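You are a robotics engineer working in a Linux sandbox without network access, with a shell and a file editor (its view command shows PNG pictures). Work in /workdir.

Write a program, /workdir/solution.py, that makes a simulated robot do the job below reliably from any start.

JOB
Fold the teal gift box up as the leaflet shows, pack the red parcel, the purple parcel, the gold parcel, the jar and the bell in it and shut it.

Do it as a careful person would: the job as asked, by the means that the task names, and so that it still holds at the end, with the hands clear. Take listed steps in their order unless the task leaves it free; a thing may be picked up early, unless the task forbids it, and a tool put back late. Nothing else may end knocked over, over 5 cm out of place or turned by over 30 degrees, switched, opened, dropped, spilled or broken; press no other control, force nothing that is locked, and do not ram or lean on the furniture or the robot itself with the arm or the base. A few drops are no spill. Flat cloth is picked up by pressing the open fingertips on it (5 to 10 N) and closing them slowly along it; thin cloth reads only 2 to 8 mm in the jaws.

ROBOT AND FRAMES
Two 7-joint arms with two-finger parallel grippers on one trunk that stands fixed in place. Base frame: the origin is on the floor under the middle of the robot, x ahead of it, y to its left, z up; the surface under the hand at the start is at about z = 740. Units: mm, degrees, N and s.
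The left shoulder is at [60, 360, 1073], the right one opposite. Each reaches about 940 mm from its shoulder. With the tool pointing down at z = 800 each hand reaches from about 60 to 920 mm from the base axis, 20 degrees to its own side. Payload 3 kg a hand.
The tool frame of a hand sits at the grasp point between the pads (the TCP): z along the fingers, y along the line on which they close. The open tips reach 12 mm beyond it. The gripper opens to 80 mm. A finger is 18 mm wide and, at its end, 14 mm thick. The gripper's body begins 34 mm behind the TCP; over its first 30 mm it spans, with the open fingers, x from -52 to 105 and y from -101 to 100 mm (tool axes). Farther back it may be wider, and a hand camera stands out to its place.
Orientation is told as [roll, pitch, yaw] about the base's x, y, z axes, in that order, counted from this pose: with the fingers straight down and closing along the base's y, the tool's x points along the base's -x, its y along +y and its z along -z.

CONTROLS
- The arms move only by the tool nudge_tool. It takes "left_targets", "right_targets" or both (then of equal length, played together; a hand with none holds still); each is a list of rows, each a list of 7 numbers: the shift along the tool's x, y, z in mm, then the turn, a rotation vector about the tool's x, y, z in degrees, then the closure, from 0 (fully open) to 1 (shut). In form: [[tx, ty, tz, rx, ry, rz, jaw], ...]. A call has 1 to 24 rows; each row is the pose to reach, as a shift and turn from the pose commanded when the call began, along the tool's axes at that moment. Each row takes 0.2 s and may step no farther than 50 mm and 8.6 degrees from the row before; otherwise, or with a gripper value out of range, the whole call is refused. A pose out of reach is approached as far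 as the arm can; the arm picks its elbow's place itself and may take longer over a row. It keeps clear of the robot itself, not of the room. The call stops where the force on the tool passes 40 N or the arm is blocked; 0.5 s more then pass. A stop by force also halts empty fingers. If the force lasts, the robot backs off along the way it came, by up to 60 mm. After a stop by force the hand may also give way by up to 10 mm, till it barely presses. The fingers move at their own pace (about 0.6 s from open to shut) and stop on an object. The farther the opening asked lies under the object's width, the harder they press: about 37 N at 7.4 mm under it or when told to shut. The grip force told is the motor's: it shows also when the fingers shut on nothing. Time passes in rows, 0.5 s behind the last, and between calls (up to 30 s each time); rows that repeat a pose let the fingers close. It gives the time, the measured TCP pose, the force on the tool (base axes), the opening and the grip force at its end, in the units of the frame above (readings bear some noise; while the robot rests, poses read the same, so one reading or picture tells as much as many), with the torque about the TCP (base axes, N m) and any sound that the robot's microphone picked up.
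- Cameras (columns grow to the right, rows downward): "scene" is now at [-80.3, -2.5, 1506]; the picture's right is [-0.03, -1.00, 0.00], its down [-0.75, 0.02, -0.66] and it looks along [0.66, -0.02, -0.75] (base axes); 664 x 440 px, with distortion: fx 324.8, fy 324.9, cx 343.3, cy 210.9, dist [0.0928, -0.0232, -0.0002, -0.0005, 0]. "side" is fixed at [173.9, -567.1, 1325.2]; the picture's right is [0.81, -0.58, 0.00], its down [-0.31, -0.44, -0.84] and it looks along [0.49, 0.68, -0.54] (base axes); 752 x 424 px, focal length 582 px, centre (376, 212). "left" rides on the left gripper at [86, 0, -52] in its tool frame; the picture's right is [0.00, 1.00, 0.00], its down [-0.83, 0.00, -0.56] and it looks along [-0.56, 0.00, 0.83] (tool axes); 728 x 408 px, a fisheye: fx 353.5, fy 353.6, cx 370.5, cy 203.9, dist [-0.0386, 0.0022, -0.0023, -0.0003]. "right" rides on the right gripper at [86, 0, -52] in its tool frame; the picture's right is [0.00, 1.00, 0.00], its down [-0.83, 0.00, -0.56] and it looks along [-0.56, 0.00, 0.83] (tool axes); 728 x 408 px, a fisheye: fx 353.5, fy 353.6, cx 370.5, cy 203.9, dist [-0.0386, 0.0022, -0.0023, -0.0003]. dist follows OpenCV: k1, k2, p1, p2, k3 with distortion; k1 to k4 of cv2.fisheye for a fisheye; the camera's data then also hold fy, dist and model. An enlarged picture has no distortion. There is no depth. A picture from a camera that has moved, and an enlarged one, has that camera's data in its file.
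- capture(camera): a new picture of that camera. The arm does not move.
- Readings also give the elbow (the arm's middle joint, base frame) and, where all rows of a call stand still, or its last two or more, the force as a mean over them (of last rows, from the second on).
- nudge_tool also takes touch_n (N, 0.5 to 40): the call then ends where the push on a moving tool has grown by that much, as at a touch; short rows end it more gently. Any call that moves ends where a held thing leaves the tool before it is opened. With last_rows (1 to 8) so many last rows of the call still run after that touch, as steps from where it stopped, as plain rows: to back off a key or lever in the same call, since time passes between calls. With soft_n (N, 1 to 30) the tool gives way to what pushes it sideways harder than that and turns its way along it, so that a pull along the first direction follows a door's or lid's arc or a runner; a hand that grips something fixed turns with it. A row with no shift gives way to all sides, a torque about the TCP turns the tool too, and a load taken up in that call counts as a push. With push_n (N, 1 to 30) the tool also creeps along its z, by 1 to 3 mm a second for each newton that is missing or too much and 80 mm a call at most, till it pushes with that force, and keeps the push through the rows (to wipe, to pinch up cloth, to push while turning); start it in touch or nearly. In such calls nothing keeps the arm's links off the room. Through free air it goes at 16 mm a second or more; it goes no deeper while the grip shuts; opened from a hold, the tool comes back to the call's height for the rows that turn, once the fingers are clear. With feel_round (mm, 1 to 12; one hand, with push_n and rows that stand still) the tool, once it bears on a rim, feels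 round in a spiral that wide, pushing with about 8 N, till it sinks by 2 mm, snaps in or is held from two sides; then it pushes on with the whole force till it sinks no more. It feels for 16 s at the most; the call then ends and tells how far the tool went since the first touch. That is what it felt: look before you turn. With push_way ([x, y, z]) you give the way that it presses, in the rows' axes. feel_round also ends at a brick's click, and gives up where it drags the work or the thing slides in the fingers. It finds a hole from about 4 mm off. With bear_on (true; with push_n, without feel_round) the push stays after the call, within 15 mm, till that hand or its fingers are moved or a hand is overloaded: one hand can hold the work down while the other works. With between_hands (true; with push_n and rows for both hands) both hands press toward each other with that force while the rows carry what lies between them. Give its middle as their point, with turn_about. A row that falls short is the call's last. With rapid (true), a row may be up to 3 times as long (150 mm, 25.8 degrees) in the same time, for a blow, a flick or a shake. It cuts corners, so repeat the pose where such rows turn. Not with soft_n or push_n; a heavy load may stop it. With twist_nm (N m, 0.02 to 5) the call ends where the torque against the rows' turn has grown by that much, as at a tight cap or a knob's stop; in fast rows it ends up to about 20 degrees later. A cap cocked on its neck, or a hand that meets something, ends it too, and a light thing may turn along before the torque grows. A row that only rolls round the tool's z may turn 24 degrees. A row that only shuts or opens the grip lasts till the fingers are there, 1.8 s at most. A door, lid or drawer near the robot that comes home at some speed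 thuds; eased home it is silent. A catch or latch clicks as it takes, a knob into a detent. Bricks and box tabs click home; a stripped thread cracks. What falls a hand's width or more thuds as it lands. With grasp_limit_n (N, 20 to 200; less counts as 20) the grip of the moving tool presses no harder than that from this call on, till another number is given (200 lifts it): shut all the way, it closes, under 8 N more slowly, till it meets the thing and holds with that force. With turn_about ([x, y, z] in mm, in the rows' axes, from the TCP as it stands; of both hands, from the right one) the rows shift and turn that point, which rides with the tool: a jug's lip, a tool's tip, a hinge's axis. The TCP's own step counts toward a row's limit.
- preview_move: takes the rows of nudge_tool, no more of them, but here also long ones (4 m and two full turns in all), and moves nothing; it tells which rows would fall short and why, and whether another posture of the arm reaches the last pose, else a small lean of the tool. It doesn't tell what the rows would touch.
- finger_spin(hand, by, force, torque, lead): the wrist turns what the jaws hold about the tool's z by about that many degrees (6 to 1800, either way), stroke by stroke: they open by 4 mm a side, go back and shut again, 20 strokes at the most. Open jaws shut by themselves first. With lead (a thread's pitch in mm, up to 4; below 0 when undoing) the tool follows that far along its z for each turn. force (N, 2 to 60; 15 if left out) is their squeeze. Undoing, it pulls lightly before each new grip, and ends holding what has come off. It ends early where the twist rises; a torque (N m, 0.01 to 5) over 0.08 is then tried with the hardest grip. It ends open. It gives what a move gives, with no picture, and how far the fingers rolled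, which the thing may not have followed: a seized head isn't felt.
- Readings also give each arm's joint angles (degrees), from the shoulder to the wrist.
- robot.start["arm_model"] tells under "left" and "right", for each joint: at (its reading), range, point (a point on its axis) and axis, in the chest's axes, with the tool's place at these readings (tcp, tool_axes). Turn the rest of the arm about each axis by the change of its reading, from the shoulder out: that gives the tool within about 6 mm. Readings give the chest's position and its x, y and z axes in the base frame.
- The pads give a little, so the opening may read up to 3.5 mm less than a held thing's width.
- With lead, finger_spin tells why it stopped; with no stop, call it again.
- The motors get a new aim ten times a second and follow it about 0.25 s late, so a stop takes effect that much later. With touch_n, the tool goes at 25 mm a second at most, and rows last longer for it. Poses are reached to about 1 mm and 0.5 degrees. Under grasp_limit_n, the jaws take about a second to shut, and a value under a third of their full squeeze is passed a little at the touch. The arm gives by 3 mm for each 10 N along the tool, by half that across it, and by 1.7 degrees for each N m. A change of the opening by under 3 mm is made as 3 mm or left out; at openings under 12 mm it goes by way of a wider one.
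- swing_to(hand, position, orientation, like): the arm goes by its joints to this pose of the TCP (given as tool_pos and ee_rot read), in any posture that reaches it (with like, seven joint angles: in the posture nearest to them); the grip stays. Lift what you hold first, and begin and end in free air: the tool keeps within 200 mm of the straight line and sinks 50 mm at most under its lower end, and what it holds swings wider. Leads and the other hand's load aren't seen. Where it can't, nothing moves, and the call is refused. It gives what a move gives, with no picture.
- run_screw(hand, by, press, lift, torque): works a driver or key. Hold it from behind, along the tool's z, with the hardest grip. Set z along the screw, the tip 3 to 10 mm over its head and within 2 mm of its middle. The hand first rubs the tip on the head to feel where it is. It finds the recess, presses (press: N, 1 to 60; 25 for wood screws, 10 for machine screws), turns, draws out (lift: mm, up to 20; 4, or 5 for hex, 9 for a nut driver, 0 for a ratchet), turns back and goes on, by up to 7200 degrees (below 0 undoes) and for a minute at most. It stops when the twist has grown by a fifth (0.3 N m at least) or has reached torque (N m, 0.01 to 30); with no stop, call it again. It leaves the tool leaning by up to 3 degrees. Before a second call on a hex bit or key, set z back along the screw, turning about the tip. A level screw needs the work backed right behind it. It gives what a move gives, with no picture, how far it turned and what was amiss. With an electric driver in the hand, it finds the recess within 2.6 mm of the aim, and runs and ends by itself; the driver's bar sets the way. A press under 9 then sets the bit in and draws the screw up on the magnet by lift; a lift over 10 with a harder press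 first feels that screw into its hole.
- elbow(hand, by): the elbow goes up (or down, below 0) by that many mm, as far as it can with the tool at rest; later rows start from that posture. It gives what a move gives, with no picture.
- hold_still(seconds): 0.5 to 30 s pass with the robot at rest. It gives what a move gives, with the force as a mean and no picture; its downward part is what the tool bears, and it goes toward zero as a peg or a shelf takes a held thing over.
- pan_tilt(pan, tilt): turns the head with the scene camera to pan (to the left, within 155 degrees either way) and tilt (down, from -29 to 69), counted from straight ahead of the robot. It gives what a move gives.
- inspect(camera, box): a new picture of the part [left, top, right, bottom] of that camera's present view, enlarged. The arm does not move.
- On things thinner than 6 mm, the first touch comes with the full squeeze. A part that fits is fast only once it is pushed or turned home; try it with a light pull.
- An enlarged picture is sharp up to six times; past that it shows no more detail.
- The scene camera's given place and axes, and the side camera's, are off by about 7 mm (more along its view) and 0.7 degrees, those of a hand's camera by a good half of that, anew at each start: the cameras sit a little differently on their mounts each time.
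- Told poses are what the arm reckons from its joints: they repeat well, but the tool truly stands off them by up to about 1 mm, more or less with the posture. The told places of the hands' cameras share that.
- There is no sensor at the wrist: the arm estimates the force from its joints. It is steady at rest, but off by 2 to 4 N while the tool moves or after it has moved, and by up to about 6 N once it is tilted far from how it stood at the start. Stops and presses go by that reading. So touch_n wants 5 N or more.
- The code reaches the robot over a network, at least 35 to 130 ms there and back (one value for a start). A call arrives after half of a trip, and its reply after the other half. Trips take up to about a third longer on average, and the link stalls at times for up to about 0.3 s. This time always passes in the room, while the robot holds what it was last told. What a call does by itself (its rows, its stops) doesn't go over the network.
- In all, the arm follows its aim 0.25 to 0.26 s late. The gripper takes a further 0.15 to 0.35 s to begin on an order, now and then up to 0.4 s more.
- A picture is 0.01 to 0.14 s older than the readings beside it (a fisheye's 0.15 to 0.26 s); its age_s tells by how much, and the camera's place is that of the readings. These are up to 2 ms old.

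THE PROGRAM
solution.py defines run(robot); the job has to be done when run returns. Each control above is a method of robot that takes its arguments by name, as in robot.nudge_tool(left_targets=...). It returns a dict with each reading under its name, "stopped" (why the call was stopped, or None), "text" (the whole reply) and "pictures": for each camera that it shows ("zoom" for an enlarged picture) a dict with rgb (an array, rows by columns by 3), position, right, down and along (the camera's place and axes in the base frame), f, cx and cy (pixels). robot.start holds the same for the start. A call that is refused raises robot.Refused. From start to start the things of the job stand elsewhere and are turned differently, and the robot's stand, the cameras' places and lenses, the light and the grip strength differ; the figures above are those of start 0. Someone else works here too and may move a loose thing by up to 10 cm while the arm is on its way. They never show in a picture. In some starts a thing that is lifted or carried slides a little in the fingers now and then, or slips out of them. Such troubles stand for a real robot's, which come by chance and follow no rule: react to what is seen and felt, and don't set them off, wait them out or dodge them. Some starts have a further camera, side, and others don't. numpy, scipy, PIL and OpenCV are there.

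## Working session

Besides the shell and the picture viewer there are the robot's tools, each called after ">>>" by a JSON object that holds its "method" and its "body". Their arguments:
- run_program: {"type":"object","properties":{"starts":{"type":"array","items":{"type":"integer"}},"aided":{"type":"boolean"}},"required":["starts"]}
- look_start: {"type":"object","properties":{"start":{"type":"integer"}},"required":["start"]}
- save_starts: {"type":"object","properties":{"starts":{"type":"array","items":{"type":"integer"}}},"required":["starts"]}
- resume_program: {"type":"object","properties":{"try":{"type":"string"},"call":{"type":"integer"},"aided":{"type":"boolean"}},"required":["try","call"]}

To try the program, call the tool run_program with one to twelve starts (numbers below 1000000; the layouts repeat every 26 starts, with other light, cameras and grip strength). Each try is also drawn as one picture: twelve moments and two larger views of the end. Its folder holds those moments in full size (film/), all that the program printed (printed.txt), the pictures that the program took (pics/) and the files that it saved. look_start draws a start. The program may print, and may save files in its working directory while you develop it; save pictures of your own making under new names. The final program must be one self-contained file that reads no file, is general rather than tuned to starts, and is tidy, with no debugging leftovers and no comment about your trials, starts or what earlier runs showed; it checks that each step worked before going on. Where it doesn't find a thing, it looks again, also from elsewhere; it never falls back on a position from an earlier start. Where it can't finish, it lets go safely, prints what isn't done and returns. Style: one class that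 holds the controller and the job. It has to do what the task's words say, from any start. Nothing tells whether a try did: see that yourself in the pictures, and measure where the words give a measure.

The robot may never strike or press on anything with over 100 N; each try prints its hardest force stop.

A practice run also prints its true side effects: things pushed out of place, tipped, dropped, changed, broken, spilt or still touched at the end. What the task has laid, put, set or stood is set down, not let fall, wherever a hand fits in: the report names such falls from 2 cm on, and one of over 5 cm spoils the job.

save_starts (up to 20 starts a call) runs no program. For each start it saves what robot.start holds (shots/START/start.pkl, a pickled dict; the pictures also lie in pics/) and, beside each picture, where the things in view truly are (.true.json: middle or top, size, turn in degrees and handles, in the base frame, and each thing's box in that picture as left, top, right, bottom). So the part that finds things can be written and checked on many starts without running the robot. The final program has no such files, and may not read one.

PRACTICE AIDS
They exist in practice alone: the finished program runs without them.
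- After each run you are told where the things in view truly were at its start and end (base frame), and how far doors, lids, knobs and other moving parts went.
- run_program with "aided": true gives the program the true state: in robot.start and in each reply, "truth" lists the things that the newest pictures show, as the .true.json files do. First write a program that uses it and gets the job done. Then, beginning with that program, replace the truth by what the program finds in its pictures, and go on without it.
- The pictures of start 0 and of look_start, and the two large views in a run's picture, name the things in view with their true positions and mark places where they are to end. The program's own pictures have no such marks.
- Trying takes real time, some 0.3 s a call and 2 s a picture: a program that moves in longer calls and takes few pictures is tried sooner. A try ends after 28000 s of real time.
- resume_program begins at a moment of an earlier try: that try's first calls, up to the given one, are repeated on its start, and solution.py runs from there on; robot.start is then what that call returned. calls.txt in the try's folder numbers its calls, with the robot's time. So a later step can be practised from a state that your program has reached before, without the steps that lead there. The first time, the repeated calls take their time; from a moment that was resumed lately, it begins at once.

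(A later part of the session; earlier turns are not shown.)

```bash
cd /workdir; cat src/a_head.py src/b_init.py src/e_move.py
```

```text
"""Fold the teal gift box, pack five presents into it and shut it.

Lengths are in mm and angles in degrees. The box frame has its origin on the table under the
middle of the box's base, u along the front wall, v toward the lid and z up. For the work the
blank is turned so that the lid points away from the robot; u then points to the robot's right.
A waypoint is (TCP position, tool axes, jaw opening) in the base frame.
"""
import re

import cv2
import numpy as np
from scipy.optimize import least_squares, minimize
from scipy.spatial.transform import Rotation

TABLE, TABLE_THICKNESS, LEAFLET_SLOPE = 740.0, 25.0, 0.35
TEAL = np.array([64.0, 143.0, 146.0])
CELL = 4
GRID = np.dstack(np.mgrid[100:1200:CELL, -600:900:CELL, TABLE:TABLE + 1][..., 0]).astype(float)
U, V, Z = np.eye(3)
DOWN = np.diag([-1.0, 1.0, -1.0])
HAND = {-1: 'left', 1: 'right'}
SIDE = {-1: 'left side', 1: 'right side'}
END = {-1: 'front', 1: 'back'}
SHOULDER = {-1: np.array([60.0, 360.0]), 1: np.array([60.0, -360.0])}
PARKED = {-1: np.array([480.0, 540.0, 1050.0]), 1: np.array([480.0, -540.0, 1050.0])}
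TIP, PAD, VERTICAL_REACH, SWIVEL, BATCH, CARRY, IN_THE_WAY = 12, 9, 785, 33, 21, 56, 13
HAND_BODY = [(x, y, z) for y in range(-100, 101, 25)
             for x, z in ((-19, -35), (19, -35), (-30, -100), (30, -100))]
HAND_BODY += [(x, y, z) for x in (-52, 108) for y in (-15, 15) for z in (-42, -80)]
CORNER_APPROACH = (45, 45), (10, 25), (6, 5), (6, 0)
# How back wall, lid, flap and wings may stand, from open to shut.
LID_STANCES = ((40, 0, 60, 52), (44, 34, 60, 52), (64, 44, 60, 54), (87, 72, 80, 88),
               (87, 93, 86, 88))

SIDE_U, SIDE_HEIGHT, EAR_V = 121.5, 44.5, 71.0
FRONT_V, BACK_V, LID_V, FLAP_V = -74.0, 74.2, 119.3, 257.5
WING_U, WING_WIDTH = 116.4, 34.5

# Each panel: its parent and its outline on the flat blank, anticlockwise, the crease first.
PANELS = {
    'base': (None, [(-121.5, -74), (121.5, -74), (121.5, 74.2), (-121.5, 74.2)]),
    'front wall': ('base', [(121.5, -74), (-121.5, -74), (-121.5, -119), (121.5, -119)]),
    'wall top': ('front wall', [(118, -119), (-118, -119), (-118, -126), (118, -126)]),
    'inner wall': ('wall top', [(117.5, -126), (-117.5, -126), (-116, -168.5), (116, -168.5)]),
    'back wall': ('base', [(-121, 74.2), (121, 74.2), (121, 119.3), (-121, 119.3)]),
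    'lid': ('back wall', [(-116.4, 119.3), (116.4, 119.3), (116.4, 257.5), (-116.4, 257.5)]),
    'flap': ('lid', [(-110.5, 257.5), (110.5, 257.5), (99.5, 294), (-99.5, 294)]),
    'right side': ('base', [(121.5, 71), (121.5, -71), (165.7, -71), (165.7, 71)]),
    'right front ear': ('right side', [(164.5, -71), (124, -71), (124, -128.5), (154, -128.5),
                                       (164.5, -108)]),
    'right back ear': ('right side', [(124, 71), (164.5, 71), (164.5, 105), (154, 124.5),
                                      (124, 124.5)]),
    'right wing': ('lid', [(116.4, 250.5), (116.4, 126), (126, 130.5), (136, 141), (145, 153),
                           (152.5, 167), (152.5, 236)]),
}
PANELS.update({name.replace('right', 'left'): (parent.replace('right', 'left'),
                                               [(-u, v) for u, v in ring[1::-1] + ring[:1:-1]])
               for name, (parent, ring) in PANELS.items() if 'right' in name})


def check(condition, trouble):
    if not condition:
        raise RuntimeError(trouble)


def vec(*parts):
    return np.array(parts, float)


def sin(angle):
    return np.sin(np.radians(angle))


def cos(angle):
    return np.cos(np.radians(angle))


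def unit(vectors):
    return vectors / np.linalg.norm(vectors, axis=-1, keepdims=True)


def turn(axis, angle):
    return Rotation.from_rotvec(np.radians(angle) * np.asarray(axis, float)).as_matrix()


def tool(yaw, lean=0):
    """Tool axes: fingers down, leant about the jaws' line (below 0: camera down), then yawed."""
    return turn(Z, yaw) @ turn(V, lean) @ DOWN


def solid(*rings):
    """Points round a body of revolution, from (radius, height) pairs."""
    return np.array([(r * cos(a), r * sin(a), z) for r, z in rings for a in range(0, 360, 20)])


def raised(waypoint, by):
    return (waypoint[0] + by * Z, *waypoint[1:])


def patch(half_width, near, far, height):
    """Points that cover a level rectangle of the box frame."""
    return np.array([(u, v, height) for u in np.linspace(-half_width, half_width, 15)
                     for v in np.linspace(near, far, int((far - near) / 30) + 2)])


def beyond(value, low, high):
    """How far a value lies outside a range."""
    return abs(value - np.clip(value, low, high))


# Where the box should lie for each stage: the room that it and the hands need, how far in from
# the table's edge, the best x and y, and for points (hand, u, v) how far from that shoulder.
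BLANK = patch(152, -170, 296, 0)
SIDING = {1: dict(zone=np.r_[BLANK, patch(252, -115, 115, 20)], depth=(60, 135), ideal=(490, 190),
                  reach={(1, 0, 0): (0, 795), (1, 204, -95): (290, 950),
                         (-1, -62, 16): (330, 950)}),
          -1: dict(zone=np.r_[BLANK, patch(202, -115, 115, 20) - 50 * U],
                   depth=(60, 135), ideal=(490, 190), yaws=(-90, -120),
                   reach={(1, 0, 0): (0, 795), (-1, -204, -95): (265, 950),
                          (1, 62, 16): (330, 950)})}
FRONTING = dict(zone=np.r_[BLANK, patch(200, -115, 115, 30)], depth=(60, 135), ideal=(490, 190),
                reach={(1, 0, 0): (0, 810), (1, 90, -150): (415, 950), (-1, -117, 60): (325, 950)})
LIDDING = dict(zone=np.r_[patch(135, -90, 296, 0), patch(245, 100, 290, 30)],
               depth=(45, 260), ideal=(490, 180),
               reach={(1, 0, 200): (0, 910), (-1, -400, 200): (0, 762)})
PACKING = dict(zone=np.r_[patch(155, -80, 100, 0), patch(215, 100, 250, 30),
                          patch(120, 200, 290, 170)],
               depth=(80, 260), ideal=(490, 150), reach={(1, 0, 6): (0, 780)})
SHUTTING = dict(zone=np.r_[patch(170, -130, 130, 0), patch(120, 200, 290, 150)],
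                depth=(70, 260), ideal=(490, 190),
                reach={(1, 0, 0): (0, 815), (-1, 15, 85): (0, 675), (-1, -150, 10): (320, 950)})
# The open box as blocks that a hand keeps clear of: their middles (u, v) and half sizes.
BOX = {'left wall': ((-121.5, 0), (3, 76, 47)), 'right wall': ((121.5, 0), (3, 76, 47)),
       'front wall': ((0, -71), (123, 5, 47)), 'back wall': ((0, 85), (123, 15, 47)),
       'lid': ((0, 165), (142, 65, 165))}
PARCEL = np.array([(x, y, z) for x in (-49, -24, 0, 24, 49) for y in (-23.5, 0, 23.5)
                   for z in (5, 33)])
# Each present: its shape; its hue, hue range and least saturation; its width where it is held,
# the fingertips' height there and the opening that holds it gently; in the box, the u
# where it comes down, the u to which it pushes, and its final u and v.
PRESENTS = {
    'red parcel': (PARCEL, (0, 22, 0.55), (50, 19, 46), (-72, -72, -72, 6)),
    'purple parcel': (PARCEL, (300, 38, 0.45), (50, 19, 46), (-4, -10, -4, 6)),
    'gold parcel': (PARCEL, (41, 18, 0.56), (50, 19, 46), (65, 35.5, 73, 6)),
    'jar': (solid((18, 2), (19.5, 30), (18, 33)), (108, 48, 0.22), (41, 17, 37), (22, 22, 22, -19)),
    'bell': (solid((19, 2), (18, 9), (14, 19), (4, 33)), (38, 18, 0.55), (12, 26, 3),
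             (22, 22, 22, 30)),
}


class GiftBoxJob:
    """Sees the box and the presents, moves the two arms and does the job."""

    def __init__(self, robot):
        self.robot = robot
        self.state = robot.start
        self.arms = {hand: robot.start['arm_model'][name] for hand, name in HAND.items()}
        self.aim = {hand: self.measured(hand) for hand in HAND}
        self.place = vec(0, 0, 0)
        self.angle = dict.fromkeys(PANELS, 0.0)
        self.support = {}
        self.things = {}
        self.packed = {}
        self.grasps = []
        self.narrowest = dict.fromkeys(PRESENTS, np.inf)
        self.strength = 20
        self.floor = dict.fromkeys(HAND, 1.0)
        self.overview = self.edge = self.table_end = None
        self.clicks = 0
        self.mount = {camera: np.zeros(6) for camera in ('scene', 'left', 'right')}
        self.tint = dict.fromkeys(self.mount, np.ones(3))
        self.outline = {name: np.array([(u, v, 0) for u, v in ring], float)
                        for name, (_, ring) in PANELS.items()}
        self.rim = self.sample_rim()


    # ------------------------------------------------------------------ moving

    def reading(self, hand, name):
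        return np.array(self.state[f'{HAND[hand]}_{name}'], float)

    def opening(self, hand):
        return float(self.reading(hand, 'gripper_width'))

    def squeeze(self, hand):
        return float(self.reading(hand, 'grip_force'))

    def measured(self, hand):
        axes = Rotation.from_euler('xyz', self.reading(hand, 'ee_rot'), degrees=True).as_matrix()
        return self.reading(hand, 'tool_pos'), axes @ DOWN, self.opening(hand)

    def at(self, point, axes, opening, way=U, reach=0, up=0):
        """The waypoint that brings a point of the hand to a point in the box frame.

        The hand's point lies `up` above the fingertips and `reach` from their middle, along
        whichever of the tool's x and y lies nearer to `way`.
        """
        along = way @ axes[:, :2]
        index = abs(along).argmax()
        offset = np.sign(along[index]) * reach * axes[:, index] + (TIP - up) * axes[:, 2]
        box = turn(Z, self.place[2])
        return vec(*self.place[:2], TABLE) + box @ (point - offset), box @ axes, opening

    @staticmethod
    def tilt_and_yaw(hand, axes):
        """Tool axes as a tilt and a yaw, the yaw counted within that wrist's range."""
        axis = np.cross(axes[:, 2], Z)
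        size = np.linalg.norm(axis)
        tilt = axis / max(size, 1e-9) * np.degrees(np.arctan2(size, -axes[2, 2]))
        level = turn(tilt, -1) @ axes @ DOWN
        least = 65 * hand - 175
        yaw = np.degrees(np.arctan2(level[1, 0], level[0, 0]))
        return vec(*tilt[:2], (yaw - least) % 360 + least)

    def between(self, hand, start, end, count):
        """Even steps from one waypoint to another, round the arm's own shoulder.

        The jaws get their order at once.
        """
        parts = np.linspace(*[np.r_[position, self.tilt_and_yaw(hand, axes)]
                              for position, axes, _ in (start, end)], count + 1)
        ways = parts[:, :2] - SHOULDER[hand]
        radii = np.linalg.norm(ways, axis=1, keepdims=True)
        parts[:, :2] += unit(ways) * np.maximum(np.linspace(*np.minimum(radii[[0, -1]], 420),
                                                            count + 1) - radii, 0)
        return [(part[:3], turn((*part[3:5], 0), 1) @ tool(part[5]), end[2]) for part in parts]

    def rows(self, ways, step, swing):
        """The hands' ways, cut into rows that are short enough and played together."""
        rows = {hand: [self.aim[hand]] for hand in ways}
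        for ends in zip(*ways.values()):
            count = 1
            for hand, end in zip(ways, ends):
                positions, axes, _ = zip(*self.between(hand, rows[hand][-1], end, 8))
                turns = Rotation.from_matrix(axes)
                angle = 8 * np.degrees((turns[:-1].inv() * turns[1:]).magnitude().max())
                length = 8 * np.linalg.norm(np.diff(positions, axis=0), axis=1).max()
                count = max(count, int(max(angle / swing, length / step) + 0.999))
            for hand, end in zip(ways, ends):
                rows[hand] += self.between(hand, rows[hand][-1], end, count)[1:]
        return {hand: row[1:] for hand, row in rows.items()}

    def nudge(self, rows, **options):
        targets = {}
        for hand, row in rows.items():
            origin, frame, _ = self.aim[hand]
            targets[f'{HAND[hand]}_targets'] = [
                np.r_[(position - origin) @ frame,
                      Rotation.from_matrix(frame.T @ axes).as_rotvec(degrees=True),
                      np.clip(1 - opening / 80, 0, 1)].tolist() for position, axes, opening in row]
        self.state = self.robot.nudge_tool(**targets, **options)
        self.clicks += self.state['text'].count('click')
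        self.strength = max(self.strength, *map(self.squeeze, HAND))
        halted = self.state['stopped'] or 'short by' in self.state['text']
        for hand, row in rows.items():
            self.aim[hand] = (*self.measured(hand)[:2], row[-1][2]) if halted else row[-1]

    def move(self, ways, step=40, swing=8.2, holding=False, **options):
        """Take each hand through its waypoints, all at the same pace.

        A stop is a trouble, unless card that was only being pushed has slid off the fingers.
        """
        rows = self.rows(ways, step, swing)
        while any(rows.values()):
            batch = {hand: row[:BATCH] for hand, row in rows.items()}
            self.nudge(batch, **options)
            stop, done = self.state['stopped'], BATCH
            if stop:
                check('left the tool' in stop and not holding, stop)
                done = max(int(re.search(r'\d+|$', stop).group() or 1) - 1, 1)
            else:
                check(all(np.linalg.norm(self.aim[hand][0] - row[-1][0]) < 15
                          for hand, row in batch.items()), 'a pose is out of reach')
            rows = self.rows({hand: row[done:] for hand, row in rows.items()}, step, swing + 0.2)

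    def go(self, hand, *waypoints, **options):
        self.move({hand: waypoints}, **options)

    def lower(self, hand, waypoint):
        """Feel down to a waypoint; tells how far over it the hand has met something.

        The force reading wavers in motion, so a touch counts only if it comes twice at one height.
        """
        met = np.inf
        while True:
            self.nudge(self.rows({hand: [waypoint]}, 3, 8), touch_n=9)
            over, stop = self.aim[hand][0][2] - waypoint[0][2], self.state['stopped']
            check('left the tool' not in (stop or ''), stop)
            if not stop or over < 1 or met - over < 2:
                return max(over, 0)
            met = over

    def wait(self, seconds):
        self.state = self.robot.hold_still(seconds=seconds)

    def rise(self, hand, height):
        lift = max(TABLE + height - self.aim[hand][0][2], 0)
        self.go(hand, raised(self.aim[hand], lift / 10), raised(self.aim[hand], lift))

    def set_elbow(self, hand, swivel=0):
        """Stand an elbow upright or swing it outward by an angle, while the hand stays."""
        position, axes, _ = self.aim[hand]
        arm, joints = self.arms[hand], self.reading(hand, 'joint angles')

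        def misfit(angles):
            frame, shift, points = np.eye(3), vec(*self.state['chest position']), []
            for point, axis, change in zip(arm['point'], arm['axis'], angles - arm['at']):
                points.append(frame @ point + shift)
                frame = frame @ turn(axis, change)
                shift = points[-1] - frame @ point
            line = unit(points[4] - points[0])
            aside = turn(line, hand * swivel) @ unit(np.cross(line, Z))
            return np.r_[frame @ arm['tcp'] + shift - position, (points[3] - points[0]) @ aside / 5,
                         200 * (frame @ np.transpose(arm['tool_axes']) - axes).ravel()]

        way = position[:2] - SHOULDER[hand]
        heading = hand * np.degrees(np.arctan2(way[1], way[0]))
        seed = vec(heading - 1.6 * swivel, 10 + swivel, 2 * swivel, joints[3], -swivel, 55, 0)
        seed[6] = min(range(-200, 120, 20),
                      key=lambda roll: abs(misfit(np.r_[seed[:6], roll])).sum())
        like = least_squares(misfit, seed, bounds=np.transpose(arm['range']), max_nfev=25).x
        if abs(like - joints).max() > 12:
            orientation = Rotation.from_matrix(axes @ DOWN).as_euler('xyz', degrees=True)
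            try:
                self.state = self.robot.swing_to(
                    hand=HAND[hand], position=position.tolist(), orientation=orientation.tolist(),
                    like=like.tolist())
            except self.robot.Refused:
                if swivel > 10:
                    self.set_elbow(hand, swivel / 2)

    def park(self, *hands):
        """Take hands up and out of the head camera's view of the table; lift their force limit."""
        self.move({hand: [raised(self.aim[hand], max(TABLE + 240 - self.aim[hand][0][2], 0)),
                          (PARKED[hand], tool(0), 80)] for hand in hands}, grasp_limit_n=200)
        for hand in hands:
            self.set_elbow(hand)

    def back_off(self, *hands):
        """Loosen the grips and draw the hands out of the work."""
        for hand in hands:
            position, axes, opening = self.measured(hand)
            if position[2] < TABLE + 280:
                loose = position + 2 * Z, axes, min(opening + 8, 80)
                self.aim[hand] = position, axes, opening
                drawn = (position - 45 * axes[:, 2] + 25 * Z, *loose[1:])
                self.nudge(self.rows({hand: [loose] * 3 + [drawn, raised(drawn, 50)]}, 20, 8))
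                self.aim[hand] = self.measured(hand)

    def attempt(self, step, *arguments):
        """Run a step; if it goes wrong, say so and back off."""
        try:
            step(*arguments)
        except (RuntimeError, self.robot.Refused) as trouble:
            print(f'{step.__name__}: {trouble}')
            self.back_off(*HAND)
            return False
        return True
```

```bash
cd /workdir; cat src/f_find.py src/f_place.py src/g_sides.py
```

```text
    # ------------------------------------------------------------------ finding the box

    def views(self):
        """The box enlarged by the head camera, and seen by the hands that are near it."""
        views = [self.take('scene', np.vstack(self.panels(self.place)))]
        return views + [self.take(HAND[hand]) for hand in HAND if np.linalg.norm(
            self.aim[hand][0] - vec(*self.place[:2], TABLE)) < 480]

    def find_blank(self):
        """Search the whole table for the flat blank."""
        self.overview = self.balance('scene')
        teal = self.sample(self.overview, self.overview['teal'], GRID)[..., 1] > 0.33
        teal = cv2.morphologyEx(np.uint8(teal), cv2.MORPH_OPEN, np.ones((5, 5), np.uint8))
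        check(teal.sum() * CELL ** 2 > 8000, 'the box is not in sight')
        self.place = np.median(GRID[teal > 0], 0) * (1, 1, 0)
        self.place = self.search_box(self.overview, *(self.around(90, range(yaw, yaw + 90, 15))
                                                      for yaw in (-135, -45, 45, 135)))

    def around(self, distance, turns):
        shifts = range(-distance, distance + 1, 30)
        return [self.place + (x, y, yaw) for x in shifts for y in shifts for yaw in turns]

    def match_box(self, views, creases):
        """Fit the place, then each crease within its range; tells the share of edges found."""
        self.fit(views, [], (16, 12, 8, 5), ignored=creases)
        for name, (low, high) in creases.items():
            def support(angle):
                frames = self.frames(self.place, {**self.angle, name: angle})
                gaps = np.concatenate([self.offsets(view, *self.edges(view, frames)[1:], 3)
                                       for view in views])
                return np.nansum(1 - (gaps / 3) ** 2) - abs(angle - self.angle[name]) / 20

            self.angle[name] = max(np.linspace(low, high, int((high - low) / 4) + 1), key=support)
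        found, expected = self.fit(views, list(creases), (5, 4, 3, 3))
        return found / max(expected, 100)

    def distance(self, place):
        """How far the box is from a place, a degree counting as 3 mm."""
        return np.linalg.norm((self.place - place) * (1, 1, 3))

    def look(self, creases=None):
        """Measure the box's place and some creases anew; tells how far the box has moved."""
        before, angle = self.place, dict(self.angle)
        fits = [(self.match_box(self.views(), creases or {}), self.place, self.angle)]
        if fits[0][0] < 0.45:
            self.place, self.angle, self.overview = before, angle, self.take('scene')
            self.place = self.search_box(self.overview, self.around(120, range(-36, 37, 12)))
            if self.distance(fits[0][1]) > 12:
                fits.append((self.match_box(self.views(), creases or {}), self.place, self.angle))
        share, self.place, self.angle = max(fits, key=lambda fit: fit[0])
        check(share > 0.15, 'the box is not seen well')
        return self.distance(before)

    def confirm(self):
        """Look once more, just before a touch, that the box is still where it was measured."""
        before = self.place
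        check(self.look() < 9, 'the box has been moved')
        self.place = before

    def shift_box(self, along):
        self.place = self.place + along * vec(cos(self.place[2]), sin(self.place[2]), 0)

    def station(self, ways, swivel=0):
        """Bring hands to rest at waypoints, and set their elbows."""
        self.move({hand: [waypoint] * 2 for hand, waypoint in ways.items()})
        for hand in ways:
            self.set_elbow(hand, swivel)

    def hover(self, ways, creases=None, swivel=0):
        """Bring hands to waypoints over the box, and measure it from there."""
        self.station(ways, swivel)
        check(self.look(creases) < 35, 'the box has been moved')

    @staticmethod
    def reachable(hand, point):
        """The nearest point at which that hand can point down with ease."""
        way = point[:2] - SHOULDER[hand]
        return vec(*SHOULDER[hand] + unit(way) * np.clip(np.linalg.norm(way), 350, 750), point[2])

    def calibrate(self):
        """Find the flat blank, and from its edges how the three cameras sit on their mounts."""
        self.park(*HAND)
        self.find_blank()
        middle = np.vstack(self.panels(self.place)).mean(0) + 260 * Z
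        views = self.views()[:1]
        self.go(-1, *[(self.reachable(-1, middle), tool(20, 20), 80)] * 2)
        views.append(self.balance('left'))
        self.move({hand: [(self.reachable(hand, middle + shift), tool(yaw, lean), 80)] * 2
                   for hand, shift, yaw, lean in ((-1, vec(45, 130, 0), -110, 0),
                                                  (1, vec(-30, -270, 0), 80, -8))})
        views += [self.take('left'), self.balance('right')]
        for error in self.mount.values():
            error[:] = 0
        self.fit(views, [], (24, 18, 12, 8, 6, 4, 3, 3), mounts=True)
        for view in views:
            gaps = self.offsets(view, *self.edges(view, self.frames(self.place, self.angle))[1:], 3)
            check((abs(gaps) < 1.5).mean() > 0.38, 'the views of the box disagree')
        check(all(abs(error / (22, 22, 40, 2.5, 2.5, 2.5)).max() < 1
                  for error in self.mount.values()), 'the box has moved meanwhile')

    # ------------------------------------------------------------------ placing the box

    @staticmethod
    def laid_at(zone, places):
        """Points of the box frame as they lie in the room, at each place."""
        return np.array([zone @ turn(Z, yaw).T + vec(x, y, TABLE) for x, y, yaw in places])

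    def crowding(self, zone, places, margin=14):
        """How far each other thing comes within a margin of a zone of the box, at each place."""
        points = self.laid_at(zone, places)
        return {name: np.maximum(margin - self.gap(name, points).min(1), 0)
                for name in self.things if name not in [*BOX, *self.packed]}

    @staticmethod
    def stretch(hand, u, v, places):
        """How far a point of the box is from a shoulder, at each place."""
        x, y, yaw = np.transpose(places)
        return np.hypot(x + u * cos(yaw) - v * sin(yaw) - SHOULDER[hand][0],
                        y + u * sin(yaw) + v * cos(yaw) - SHOULDER[hand][1])

    def handiest(self, grips, *places, v=0):
        """Of some pairs of hand and u, the first that is in easy reach at all these places."""
        return min(grips, key=lambda grip: beyond(self.stretch(*grip, v, places), 335, 765).max())

    def best_place(self, zone, depth, ideal, reach, yaws=(-90,)):
        """The place that suits a stage best; the box's own one, if that is nearly as good."""
        xs = self.edge + np.arange(depth[0], depth[1] + 1, 5)
        places = np.array([self.place] + [(x, y, yaw) for x in xs for y in range(0, 440, 8)
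                                          for yaw in yaws])
        cost = (8 * (beyond(places[:, 0] - self.edge, *depth) + beyond(places[:, 2], -94, -86))
                + 0.3 * np.linalg.norm(places[:, :2] - ideal, axis=1))
        for point, span in reach.items():
            cost += 8 * beyond(self.stretch(*point, places), *span)
        for name, crowding in self.crowding(zone, places).items():
            cost += 10 * np.minimum(crowding, IN_THE_WAY if name in PRESENTS else np.inf)
        best = places[cost.argmin()]
        return self.place if cost[0] < cost.min() + 45 or self.distance(best) < 14 else best

    def path_to(self, goal, hand, side):
        """Places from the box's own to a goal, bowed so as to keep clear of other things."""
        count = int(max(abs(goal[2] - self.place[2]) / 6, self.distance(goal) / 25)) + 2
        share = np.linspace(0, 1, count + 1)[1:, None]
        zone = self.rim[1][self.rim[3]]

        def cost(path):
            own, other = (self.stretch(arm, side * SIDE_U, 0, path) for arm in (hand, -hand))
            cramp = np.maximum(330 - own, 0) + 8 * np.maximum(250 - other, 0)
            brush = sum(self.crowding(zone, path, 20).values())
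            overhang = np.maximum(self.edge + 50 - path[:, 0], 0)
            detour = abs(np.diff([self.place, *path], axis=0))
            return (5 * brush + cramp + overhang).sum() + 0.1 * detour.sum()

        line = self.place + (goal - self.place) * share
        return min((line + sin(180 * share ** late) * (dx, dy, 0) for late in (1, 2)
                    for dx in range(-120, 61, 30) for dy in range(-60, 91, 30)), key=cost)

    def drag(self, hand, side, goal):
        """Hold the blank by a raised side and take it to a place."""
        def pose(out, height, opening):
            return self.at(vec(side * (SIDE_U + out), 0, height), tool(90 * hand), opening)

        angle = self.hover_side(hand, side)
        check(angle > 36, f'the {SIDE[side]} lies too flat')
        middle = SIDE_HEIGHT * cos(angle) / 2 - 4
        self.go(hand, pose(middle, 55, 64))
        self.confirm()
        self.go(hand, pose(middle, 36, 64), pose(middle, 14, 64))
        self.go(hand, *[pose(middle * share, height, 0) for share, height in (
            (0.8, 14), (0.6, 14), (0.4, 17), (0.2, 21), (0, 25), (0, 28))])
        check(1.2 < self.opening(hand) < 7, 'the side is not in the grip')
        waypoints = []
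        for self.place in self.path_to(goal, hand, side):
            waypoints.append(pose(0, 31, 0))
        self.go(hand, *waypoints, pose(0, 27, 0), pose(0, 25, 0), step=25, holding=True)
        self.go(hand, pose(0, 25, 40), pose(0, 25, 40), pose(0, 100, 40))
        self.shift_box(-5 * side * (angle < 75))

    def at_front(self, hand, height, opening):
        return self.at(vec(60 * hand, FRONT_V + 3.4, height), tool(90 + 90 * hand, -8), opening)

    def take_tray(self, hand, height):
        """Grip the tray by its locked front wall, with the fingertips at a height."""
        opening = 21 if self.packed else 30
        self.hover({hand: self.at_front(hand, 110, opening)})
        self.go(hand, self.at_front(hand, 55, opening))
        self.confirm()
        self.go(hand, self.at_front(hand, height + 2, opening),
                *[self.at_front(hand, height, 0)] * 3)
        check(7 < self.opening(hand) < 12, 'the front wall is not in the grip')

    def slide(self, hand, goal):
        """Hold the tray by its front wall and take it to a place."""
        self.take_tray(hand, 26)
        self.place = goal
        self.go(hand, self.at_front(hand, 27, 0), self.at_front(hand, 26, 0),
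                step=16, swing=3, holding=True)
        self.go(hand, *[self.at_front(hand, height, 21) for height in (25.5, 25.5, 25.5, 85)])

    def settle(self, stage):
        """See where everything stands now, and make the box lie well for a stage."""
        movable = list(PRESENTS)
        for _ in range(9):
            self.park(*HAND)
            sides = {side: name for side, name in SIDE.items() if self.angle[name] > 36}
            self.look({name: (36, 84) for name in sides.values() if self.angle[name] < 80})
            self.search_presents()
            goal = self.best_place(**stage)
            crowding = self.crowding(stage['zone'], [goal])
            name = next((name for name in movable if crowding.get(name, 0) > IN_THE_WAY), None)
            if not sides or (goal is self.place and not name):
                return
            if name:
                movable.remove(name)
                self.set_aside(name, *self.fetch(name), stage['zone'], goal)
            elif self.clicks:
                hand, _ = self.handiest([(1, 60), (-1, -60)], self.place, goal, v=FRONT_V)
                self.slide(hand, goal)
            else:
                grips = [(way * side, side * SIDE_U) for way in (1, -1) for side in sides]
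                hand, u = self.handiest(grips, self.place, goal)
                self.drag(hand, np.sign(u), goal)
        check(False, 'the box does not stay in its place')

    # ------------------------------------------------------------------ the sides

    def rock(self, hand, side):
        """Give a flat side its first bend: squeeze it from edge to base and tip the hand."""
        def pose(height, span, tip, opening=None):
            return self.at(vec(side * (SIDE_U - 10), 0, height),
                           turn(V, -side * tip) @ tool(90 * hand),
                           opening or span, -side * U, span / 2 + PAD)

        def tip_height(reach):
            position, axes, _ = self.measured(hand)
            return position[2] + TIP * axes[2, 2] + reach * abs(axes[2, 1]) - TABLE

        self.go(hand, pose(30, 51, -2))
        self.confirm()
        self.go(hand, *[pose(height, 51, -2) for height in (12, 7, 5, 3.5, 2, 0, -2)])
        touch = tip_height(51 / 2 + PAD)
        check(1 < touch < 6.5, 'the fingers do not rest on the blank')
        pressed = touch - 24 / np.clip(self.reading(hand, 'wrist_force')[2] / (touch + 2), 1.8, 3)
        self.go(hand, *[pose(touch + 0.3, span, -2, order)
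                        for span, order in ((51, 51), (47.5, 44), (44, 44))])
        self.go(hand, pose(pressed, 44, -2), pose(pressed, 44, -2, 40.8), step=4)
        order = 40.8
        while self.squeeze(hand) < 14 and order > 35:
            order -= 3.2
            self.go(hand, pose(pressed, 44, -2, order))
        check(self.squeeze(hand) > 7, "the side's edge is not between the fingers")
        self.floor[hand] = tip_height(-self.opening(hand) / 2)
        self.go(hand, pose(pressed, self.opening(hand) + 1, 31, order), swing=2.5)
        span, held = self.opening(hand), self.squeeze(hand) > 3
        self.wait(2)
        self.go(hand, pose(touch, span, 31, order), pose(touch + 2, span + 4, 31, 54),
                pose(touch + 2, 54, 31), pose(touch + 8, 54, 0))
        self.shift_box(-8 * side)
        check(held, "the side's edge has slipped off the finger")

    def prise(self, hand, side):
        """Pinch a slightly bent side by its edge and turn it up."""
        ahead = max(self.angle[SIDE[side]] - 17, 0)

        def pose(out, height, tip, span, opening, share=1.0, reach=0.5):
            bend = turn(V, -side * ahead * share)
            return self.at(side * SIDE_U * U + bend @ vec(side * out, 0, height),
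                           bend @ turn(V, -side * tip) @ tool(90 * hand),
                           opening, side * U, span * reach)

        low = self.floor[hand] + 2.2
        self.go(hand, pose(58, low + 30, -10, 54, 54))
        self.confirm()
        self.go(hand, pose(58, low + 10, -10, 54, 54), pose(56, low + 5, -10, 44, 28),
                *[pose(out, low + up, -10, 28, 28)
                  for out, up in ((54, 2), (51, 0.5), (47, 0), (43, 0), (40, 0))])
        self.go(hand, *[pose(40, low, -10, span, 0) for span in (26, 23, 22, 20)])
        self.go(hand, *[pose(out, low + up, tip, span, 0, 1 - up / 30) for out, up, tip, span in (
            (40, 4, -10, 16), (40, 9, -10, 13), (40, 15, -10, 10), (38, 21, -8, 8), (36, 26, -4, 6),
            (33, 30, 0, 6))], holding=True)
        check(self.opening(hand) > 1, 'the side has slipped out')
        tip = np.clip((self.opening(hand) - 2.6) * 11, 0, 40)
        self.go(hand, pose(18, 41, tip, 5, 0, 0), step=4, swing=4, holding=True)
        self.wait(1)
        self.go(hand, pose(16, 42, tip, 0, 64, 0), pose(20, 44, tip / 2, 0, 64, 0),
                pose(22, 46, 0, 0, 64, 0))
        self.shift_box(18 * side)
        self.angle[SIDE[side]] = 58

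    def hover_side(self, hand, side):
        """Bring a hand over a side; tells the side's angle."""
        name = SIDE[side]
        self.hover({hand: self.at(vec(side * 135, 0, 105), tool(90 * hand), 54)},
                   {name: (0, max(self.angle[name] + 10, 72))}, SWIVEL)
        return self.angle[name]

    def lift_side(self, side):
        """Bend a side up far enough to be held; the first one is bent where the blank lies."""
        self.settle(SIDING[side])
        hand = min((side, -side), key=lambda hand: beyond(
            self.stretch(hand, side * vec(10, SIDE_U), 0, self.place), 350, 785).max())
        rocked = False
        for _ in range(6):
            angle = self.hover_side(hand, side)
            if angle > 38:
                return
            if angle > (9 if rocked else 17):
                rocked = False
                self.attempt(self.prise, hand, side)
            else:
                rocked = self.attempt(self.rock, hand, side)
        check(False, f'the {SIDE[side]} does not come up')

    def holding(self, hand, u, v):
        """Tool axes for holding the blank down: leant out of the way, if the shoulder leaves room."""
        lean = np.interp(self.stretch(hand, u, v, self.place), (330, 380), (0, -10))
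        return tool(90 + 90 * hand, lean)

    def hold_down(self, hand, u, v, opening=50, depth=7):
        """Press the blank on the table with both fingertips."""
        def pose(height):
            return self.at(vec(u, v, height), self.holding(hand, u, v), opening, hand * U, 8)

        self.go(hand, pose(100), pose(55))
        self.confirm()
        self.go(hand, *map(pose, (25, 9, 5, 3, 3 - depth / 2, 3 - depth)))
        sunk = self.measured(hand)[0][2] - self.aim[hand][0][2]
        check(3 < sunk < 14, 'the hand does not rest on the base')
        self.confirm()

    def sideways(self, side, v):
        """Tool axes for work on a side, leant where it is near the shoulder or far from it."""
        inner, outer = self.stretch(side, side * vec(105, 204), v, self.place)
        lean = np.interp(min(inner, outer), (240, 315), (-30, 0))
        return turn(U, lean + np.interp(inner, (775, 835), (0, 15))) @ tool(90)

    def push_side(self, side, top, dwell):
        """Push a raised side over with the back of the shut fingers, so that it stays upright."""
        def pose(angle, out=0):
            bite = 2 + max(angle - 135, 0) / 10 - out
            length = SIDE_HEIGHT - 9 * (angle >= 90)
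            across = length * cos(angle) + 1.5 * sin(angle) - bite * sin(max(angle, 90))
            height = 1.5 + length * sin(angle) - 1.5 * cos(angle) + bite * cos(max(angle, 90))
            point = vec(side * (SIDE_U + across), -20 + 60 * axes[1, 2], height - 9 * (angle < 90))
            return self.at(point, axes, 0, -side * U, 13 if angle < 90 else 10)

        axes = self.sideways(side, -100)
        start, end = min(self.angle[SIDE[side]], 84), min(top, 136)
        self.go(side, raised(pose(start, 16), 70), pose(start, 16), pose(start, 5),
                *map(pose, np.linspace(start, end, int(end - start) // 8 + 2)))
        if top > 141:
            self.go(side, *map(pose, np.linspace(141, top, 4)))
        self.wait(dwell)
        self.go(side, *[pose(angle) for angle in (140, 120, 102) if angle < top], pose(92, 3),
                pose(90, 14), raised(pose(90, 14), 70))
        self.angle[SIDE[side]] = 90

    def fold_ear(self, side, end, top=160):
        """Sweep an ear round with one finger and squeeze it against the side with the other."""
        def pose(angle, opening, out=0, wall=87):
            outward = vec(side * sin(wall), 0, -cos(wall))
            along = end * V * cos(angle) - outward * sin(angle)
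            normal = outward * cos(angle) + end * V * sin(angle)
            length = 43 if angle < 90 else 34 + max(angle - 120, 0) / 8
            root = side * (SIDE_U + 32 * cos(wall) + 10 * (angle < 90)), end * (EAR_V + 9), 0
            u, v, _ = root + length * along + (1.5 + out) * normal
            return self.at(vec(u, v, 24), self.sideways(side, end * 123),
                           opening, -side * U, opening / 2)

        self.go(side, raised(pose(-60, 56, 9), 70), pose(-60, 56, 9),
                *[pose(angle, 56) for angle in (*range(-48, 13, 12), *range(25, 116, 15))])
        self.go(side, pose(125, 42, wall=88), pose(135, 42, wall=88), pose(145, 28, wall=89),
                pose(top - 5, 28, wall=90), pose(top, 3.2 - 38 * sin(top) / cos(top), wall=90))
        self.wait(1.5)
        self.go(side, pose(145, 40, wall=88), pose(130, 56), pose(115, 56), pose(100, 56, 2),
                pose(91, 56, 8), raised(pose(91, 56, 8), 60))
        self.angle[f'{HAND[side]} {END[end]} ear'] = 89

    def fold_side(self, side):
        """Stand one side up and turn its ears in, while the other hand holds the blank down."""
        wall = SIDE[side]
        ears = {end: f'{HAND[side]} {END[end]} ear' for end in (-side, side)}

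        def hover():
            creases = {wall: (25, 100)}
            if self.angle[wall] > 70:
                creases.update(dict.fromkeys(ears.values(), (-60, 100)))
            axes = self.holding(-side, -side * 62, 16)
            self.hover({side: self.at(vec(side * 175, 10, 120), tool(90), 0),
                        -side: self.at(vec(-side * 75, 10, 110), axes, 50)}, creases, SWIVEL)

        if self.angle[wall] < 38:
            self.lift_side(side)
        self.settle(SIDING[side])
        hover()
        check(self.angle[wall] > 36, f'the {wall} lies too flat')
        self.hold_down(-side, -side * 62, 16)
        if self.angle[wall] < 86 and all(self.angle[ear] < 45 for ear in ears.values()):
            self.push_side(side, 158, 8)
        for end, ear in ears.items():
            if self.angle[ear] < 83:
                self.fold_ear(side, end)
        self.push_side(side, 102, 0.5)
        self.rise(-side, 110)
        hover()
        check(self.angle[wall] > 82 and all(self.angle[ear] > 82 for ear in ears.values()),
              f'the {wall} or one of its ears has sprung back')
```

```bash
cd /workdir; cat src/h_front.py src/i_lid.py src/z_run.py
```

```text
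    # ------------------------------------------------------------------ the front wall

    def raise_front(self):
        """Hook a pad's upper ledge under the strip that overhangs the table and swing it up."""
        axes = turn(U, 22) @ tool(180, -14)

        def ledge(v, height, up=18):
            return self.at(vec(30, v, height), axes, 80, -V, 40, up)

        def pose(angle, out=0):
            length, up = (87, 18) if angle < 68 else (70, 0)
            return ledge(FRONT_V - length * cos(angle) - (1.5 + out) * sin(angle),
                         1.5 + length * sin(angle) - (1.5 + out) * cos(angle), up)

        self.go(1, ledge(-186, 110), ledge(-186, 20), ledge(-186, -4),
                ledge(-174, -4), ledge(-162, -4))
        self.go(1, *map(pose, (3, 8, 15, 23, 31, 39, 48, 57, 66, 75, 84, 92, 96, 96)))
        self.go(1, pose(84), pose(70), pose(58), pose(48), pose(45, 8), raised(pose(45, 8), 10),
                ledge(-170, 90), ledge(-185, 125))
        self.angle['front wall'] = 44

    def roll_front(self):
        """Push the front wall up against the ears and the rest of the strip over them."""
        def way(angle):
            return vec(0, -cos(angle), sin(angle))

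        def pose(wall, curl, length, tip, back, out=0):
            top = min(90, max(curl / 2, curl - 12))
            point = (vec(30, FRONT_V, 1.5) + 45 * way(wall) + 7 * way(wall + top)
                     + length * way(wall + curl) + (1.5 + out) * way(wall + curl - 90))
            return self.at(point, turn(U, tip) @ tool(180, -14), 37, V, 37 / 2 + back)

        def curled(curl):
            length, tip = (np.interp(curl, (46, 70, 80, 100, 112, 124, 135), values) for values in (
                (35, 36, 27, 27, 28, 31, 36), (5, 12, 16, 16, 12, 6, 0)))
            return pose(90, curl, length, tip, 10 * (curl < 75), -3)

        start = self.angle['front wall'] + 1
        bent = np.clip(self.angle['wall top'] + self.angle['inner wall'], 0, 92)
        self.go(1, raised(pose(start, bent, 34, 5, 10, 28), 55), pose(start, bent, 34, 5, 10, 28),
                pose(start, bent, 34, 5, 10, 5),
                *[pose(wall, bent + 8, 34, 5, 10)
                  for wall in np.linspace(min(start + 10, 90), 90, 5)])
        self.go(1, *[curled(curl) for curl in (22, 34, 46, 58, 70, 80, 90, 100) if curl > bent + 7])
        self.angle.update({'front wall': 50, 'wall top': 55, 'inner wall': 5})
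        curl = 106
        for _ in range(14):
            self.go(1, curled(curl), step=8)
            force = self.reading(1, 'wrist_force')[2]
            if force > 12:
                self.go(1, *[curled(94)] * 4)
            elif curl == 135:
                self.angle.update({'front wall': 89, 'wall top': 90, 'inner wall': 50})
                return
            curl = min(curl + 6 * (force < 24), 135)
        check(False, 'the strip is jammed on an ear')

    def lock_front(self):
        """Squeeze the inner wall against the front wall and press its tabs into their slots."""
        def pose(span, height, opening, tip=0):
            return self.at(vec(30, FRONT_V - 1.5 + span / 2, height), turn(U, tip) @ tool(180),
                           opening)

        self.go(1, pose(37, 21, 37), pose(33, 17, 30), pose(30, 13, 30), pose(30, 10, 30))
        self.go(1, pose(27, 11, 23), pose(24, 11, 23), pose(23, 11, 23))
        self.go(1, pose(20, 12, 0), pose(17, 12, 0), pose(15, 12, 0), pose(13, 12, 0))
        for cycles in (10, 4, 4):
            for tip in (12, -12) * cycles:
                if self.opening(1) < 9.7:
                    break
                self.go(1, pose(self.opening(1), 14, 0, tip), swing=6)
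            self.go(1, pose(10, 12, 6.5), pose(10, 12, 6.5), swing=6)
            for height in (2, -1):
                if self.clicks < 2:
                    self.go(1, pose(10, height, 6.5), step=2)
            if self.clicks >= 2:
                break
            self.go(1, pose(10, 12, 6.5), pose(10, 14, 0, 12), pose(10, 14, 0, -12), swing=6)
        self.go(1, pose(10, 11, 6.5), pose(10, 12, 30), pose(10, 12, 30), pose(10, 90, 30))
        self.angle.update({'front wall': 89.5, 'wall top': 84, 'inner wall': 96})
        check(self.clicks, 'the tabs have not clicked')

    def fold_front(self):
        """Roll the front strip over the ears, while the left hand holds the back of the base."""
        creases = {'front wall': (0, 92)}
        if self.angle['wall top']:
            creases.update({'wall top': (0, 100), 'inner wall': (0, 100)})
        self.settle(FRONTING)
        self.hover({1: self.at(vec(90, -150, 130), tool(180, -14), 80),
                    -1: self.at(vec(-80, 60, 110), tool(0, -10), 80)}, creases, SWIVEL)
        self.hold_down(-1, -55, 82, 80, 8)
        if self.angle['front wall'] < 30:
            self.raise_front()
            self.look({'front wall': (0, 60)})
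            check(self.angle['front wall'] > 30, 'the front wall has not come up')
        self.roll_front()
        self.rise(-1, 100)
        self.go(-1, self.at(vec(-220, 60, 130), tool(0), 80))
        self.lock_front()

    # ------------------------------------------------------------------ the lid

    @staticmethod
    def lid_frame(wall, slope=None):
        """The lid's hinge, the way along the lid and its inner normal, for a back wall's angle."""
        slope = wall if slope is None else slope
        along = vec(0, cos(slope), sin(slope))
        return (vec(0, BACK_V, 1.5) + (LID_V - BACK_V) * vec(0, cos(wall), sin(wall)), along,
                np.cross(U, along))

    def pinch(self, crease, flat, normal, aside, lean, angle, opening, out):
        """The hand astride a panel that is folded by an angle, leant along the panel's crease."""
        way = flat * cos(angle) + normal * sin(angle)
        z, x = -way * cos(lean) - aside * sin(lean), way * sin(lean) - aside * cos(lean)
        return self.at(crease + out * way, np.c_[x, np.cross(z, x), z], opening)

    def at_flap(self, wall, angle, opening, out=19):
        hinge, along, normal = self.lid_frame(wall)
        return self.pinch(hinge + (FLAP_V - LID_V) * along - 80 * U, along, normal, -U, 55,
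                          angle, opening, out)

    def at_wing(self, side, wall, angle, opening, out=17):
        hinge, along, normal = self.lid_frame(wall)
        return self.pinch(hinge + 93 * along + side * WING_U * U, side * U, normal, along, 22,
                          angle, opening, out)

    def raise_back(self):
        """Tip the tray to pinch the flap, and lift the lid by it as the tray sinks.

        The tipped tray is drawn into easy reach. If it was too near, it comes down farther out,
        for which the raised lid leaves room.
        """
        def tipped(waypoint, angle):
            pivot, box, _ = self.at(vec(0, FRONT_V - 1.5, 0), np.eye(3), 0, up=TIP)
            tip = box @ turn(U, angle) @ box.T
            shift = vec(draw * angle / 42, 0, 1.5 * min(angle, 14))
            return pivot + tip @ (waypoint[0] - pivot) + shift, tip @ waypoint[1], waypoint[2]

        wall, flap = self.angle['back wall'], self.angle['flap']
        tips = np.linspace(0, max(42 - wall, 0), 11)
        draw = min(np.clip(self.place[0], 410, 500) - self.place[0], 60)
        try:
            self.go(1, *[tipped(self.at_front(1, 12, 0), tip) for tip in tips], holding=True)
            self.go(-1, *[tipped(self.at_flap(wall, flap, opening, out), tips[-1])
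                          for opening, out in ((80, 75), (80, 19), (0, 19), (0, 19), (0, 19))])
            check(1.2 < self.opening(-1) < 6, 'the flap is not in the grip')
        except RuntimeError:
            self.back_off(-1)
            if self.opening(1) > 7:
                self.go(1, self.at_front(1, 14, 0), self.at_front(1, 11, 0), step=10, swing=4)
            raise
        self.place, draw = self.place + vec(max(draw, 0), 0, 0), min(draw, 0)
        self.move({1: [tipped(self.at_front(1, 12 - (tip == 0), 0), tip) for tip in tips[::-1]],
                   -1: [tipped(self.at_flap(angle, flap, 0), tip)
                        for angle, tip in zip(np.linspace(wall, 62, 11), tips[::-1])]})
        self.angle['back wall'] = 40
        self.sweep(-1, lambda angle: self.at_flap(angle, flap, 0), 62, 94, 3)
        self.sweep(-1, lambda angle: self.at_flap(angle, flap, 0), 94, 59)

    def sweep(self, hand, pose, start, end, dwell=0):
        """Carry a pinched panel through an arc, and let the crease set there."""
        angles = np.linspace(start, end, int(abs(end - start) / 7.3) + 2)
        self.go(hand, *[pose(angle) for angle in angles[1:]], holding=True)
        check(self.opening(hand) > 1, 'the card has slipped out')
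        if dwell:
            self.wait(dwell)

    def fold_wing(self, side, rest):
        """Pinch a wing, fold it over and bring it back to where it stays."""
        def pose(angle, opening=0, out=17):
            return self.at_wing(side, 49, angle, opening, out)

        start = self.angle[f'{HAND[side]} wing']
        self.go(side, raised(pose(start, 70, 80), 55), raised(pose(start, 70, 48), 18),
                raised(pose(start, 70), 6), pose(start, 70), *[pose(start)] * 3)
        check(1.2 < self.opening(side) < 6, 'the wing is not in the grip')
        self.angle[f'{HAND[side]} wing'] = 52
        self.sweep(side, pose, start, 94, 3)
        self.sweep(side, pose, 94, rest)

    def fold_lid(self):
        """Bend the back wall up and fold the flap and both wings; one hand always holds the lid."""
        folds = dict.fromkeys(('flap', 'left wing', 'right wing'), (0, 76))
        self.settle(LIDDING)
        if self.angle['back wall']:
            self.hover({1: self.at_front(1, 110, 30)}, {'back wall': (0, 60), **folds})
        self.go(-1, self.at(vec(-250, min(150, 650 - self.place[0]), 240), tool(150), 80))
        self.set_elbow(-1)
        self.take_tray(1, 12)
        self.raise_back()
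        flap, self.angle['flap'] = self.angle['flap'], 60
        self.sweep(-1, lambda angle: self.at_flap(59, angle, 0), flap, 108, 3)
        self.sweep(-1, lambda angle: self.at_flap(59, angle, 0), 108, 62)
        self.sweep(-1, lambda wall: self.at_flap(wall, 62, 0), 59, 49)
        self.go(1, *[self.at_front(1, height, 40) for height in (11, 11, 85)],
                self.at(vec(220, 0, 170), tool(150, -20), 70))
        self.set_elbow(1)
        self.fold_wing(1, 53)
        self.go(-1, *[self.at_flap(49, 62, 30, out) for out in (19, 19, 60)],
                self.at(vec(-230, 150, 250), tool(60), 70))
        self.set_elbow(-1)
        self.fold_wing(-1, 78)
        self.go(-1, *[self.at_wing(-1, 49, 78, 50, out) for out in (17, 17, 60)],
                self.at(vec(-250, 100, 270), tool(20), 70))
        self.go(1, *[self.at_wing(1, 45, 53, opening, out)
                     for opening, out in ((0, 17), (30, 17), (30, 17), (30, 70))])
        self.hover({1: self.at(vec(150, -40, 170), tool(140), 60)},
                   {'back wall': (20, 60), **folds})
        check(min(self.angle[name] for name in folds) > 35,
              'the flap or a wing has not stayed folded')

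    # ------------------------------------------------------------------ the job

    def prepare(self):
        self.calibrate()
        self.survey()

    def run(self):
        steps = [('find the blank', 4, self.prepare),
                 ('raise the left side', 3, self.lift_side, -1),
                 ('raise the right side', 3, self.lift_side, 1),
                 ('fold the right side and its ears', 4, self.fold_side, 1),
                 ('fold the left side and its ears', 4, self.fold_side, -1),
                 ('fold and lock the front wall', 4, self.fold_front),
                 ('fold the back wall, flap and wings', 4, self.fold_lid),
                 ('pack the presents', 12, self.pack_presents),
                 ('shut the box', 6, self.shut)]
        while steps and any(self.attempt(*steps[0][2:]) for _ in range(steps[0][1])):
            steps.pop(0)
        self.attempt(self.park, *HAND)
        print('Not done: ' + '; '.join(step[0] for step in steps) if steps else 'Done.')


def run(robot):
    GiftBoxJob(robot).run()
```

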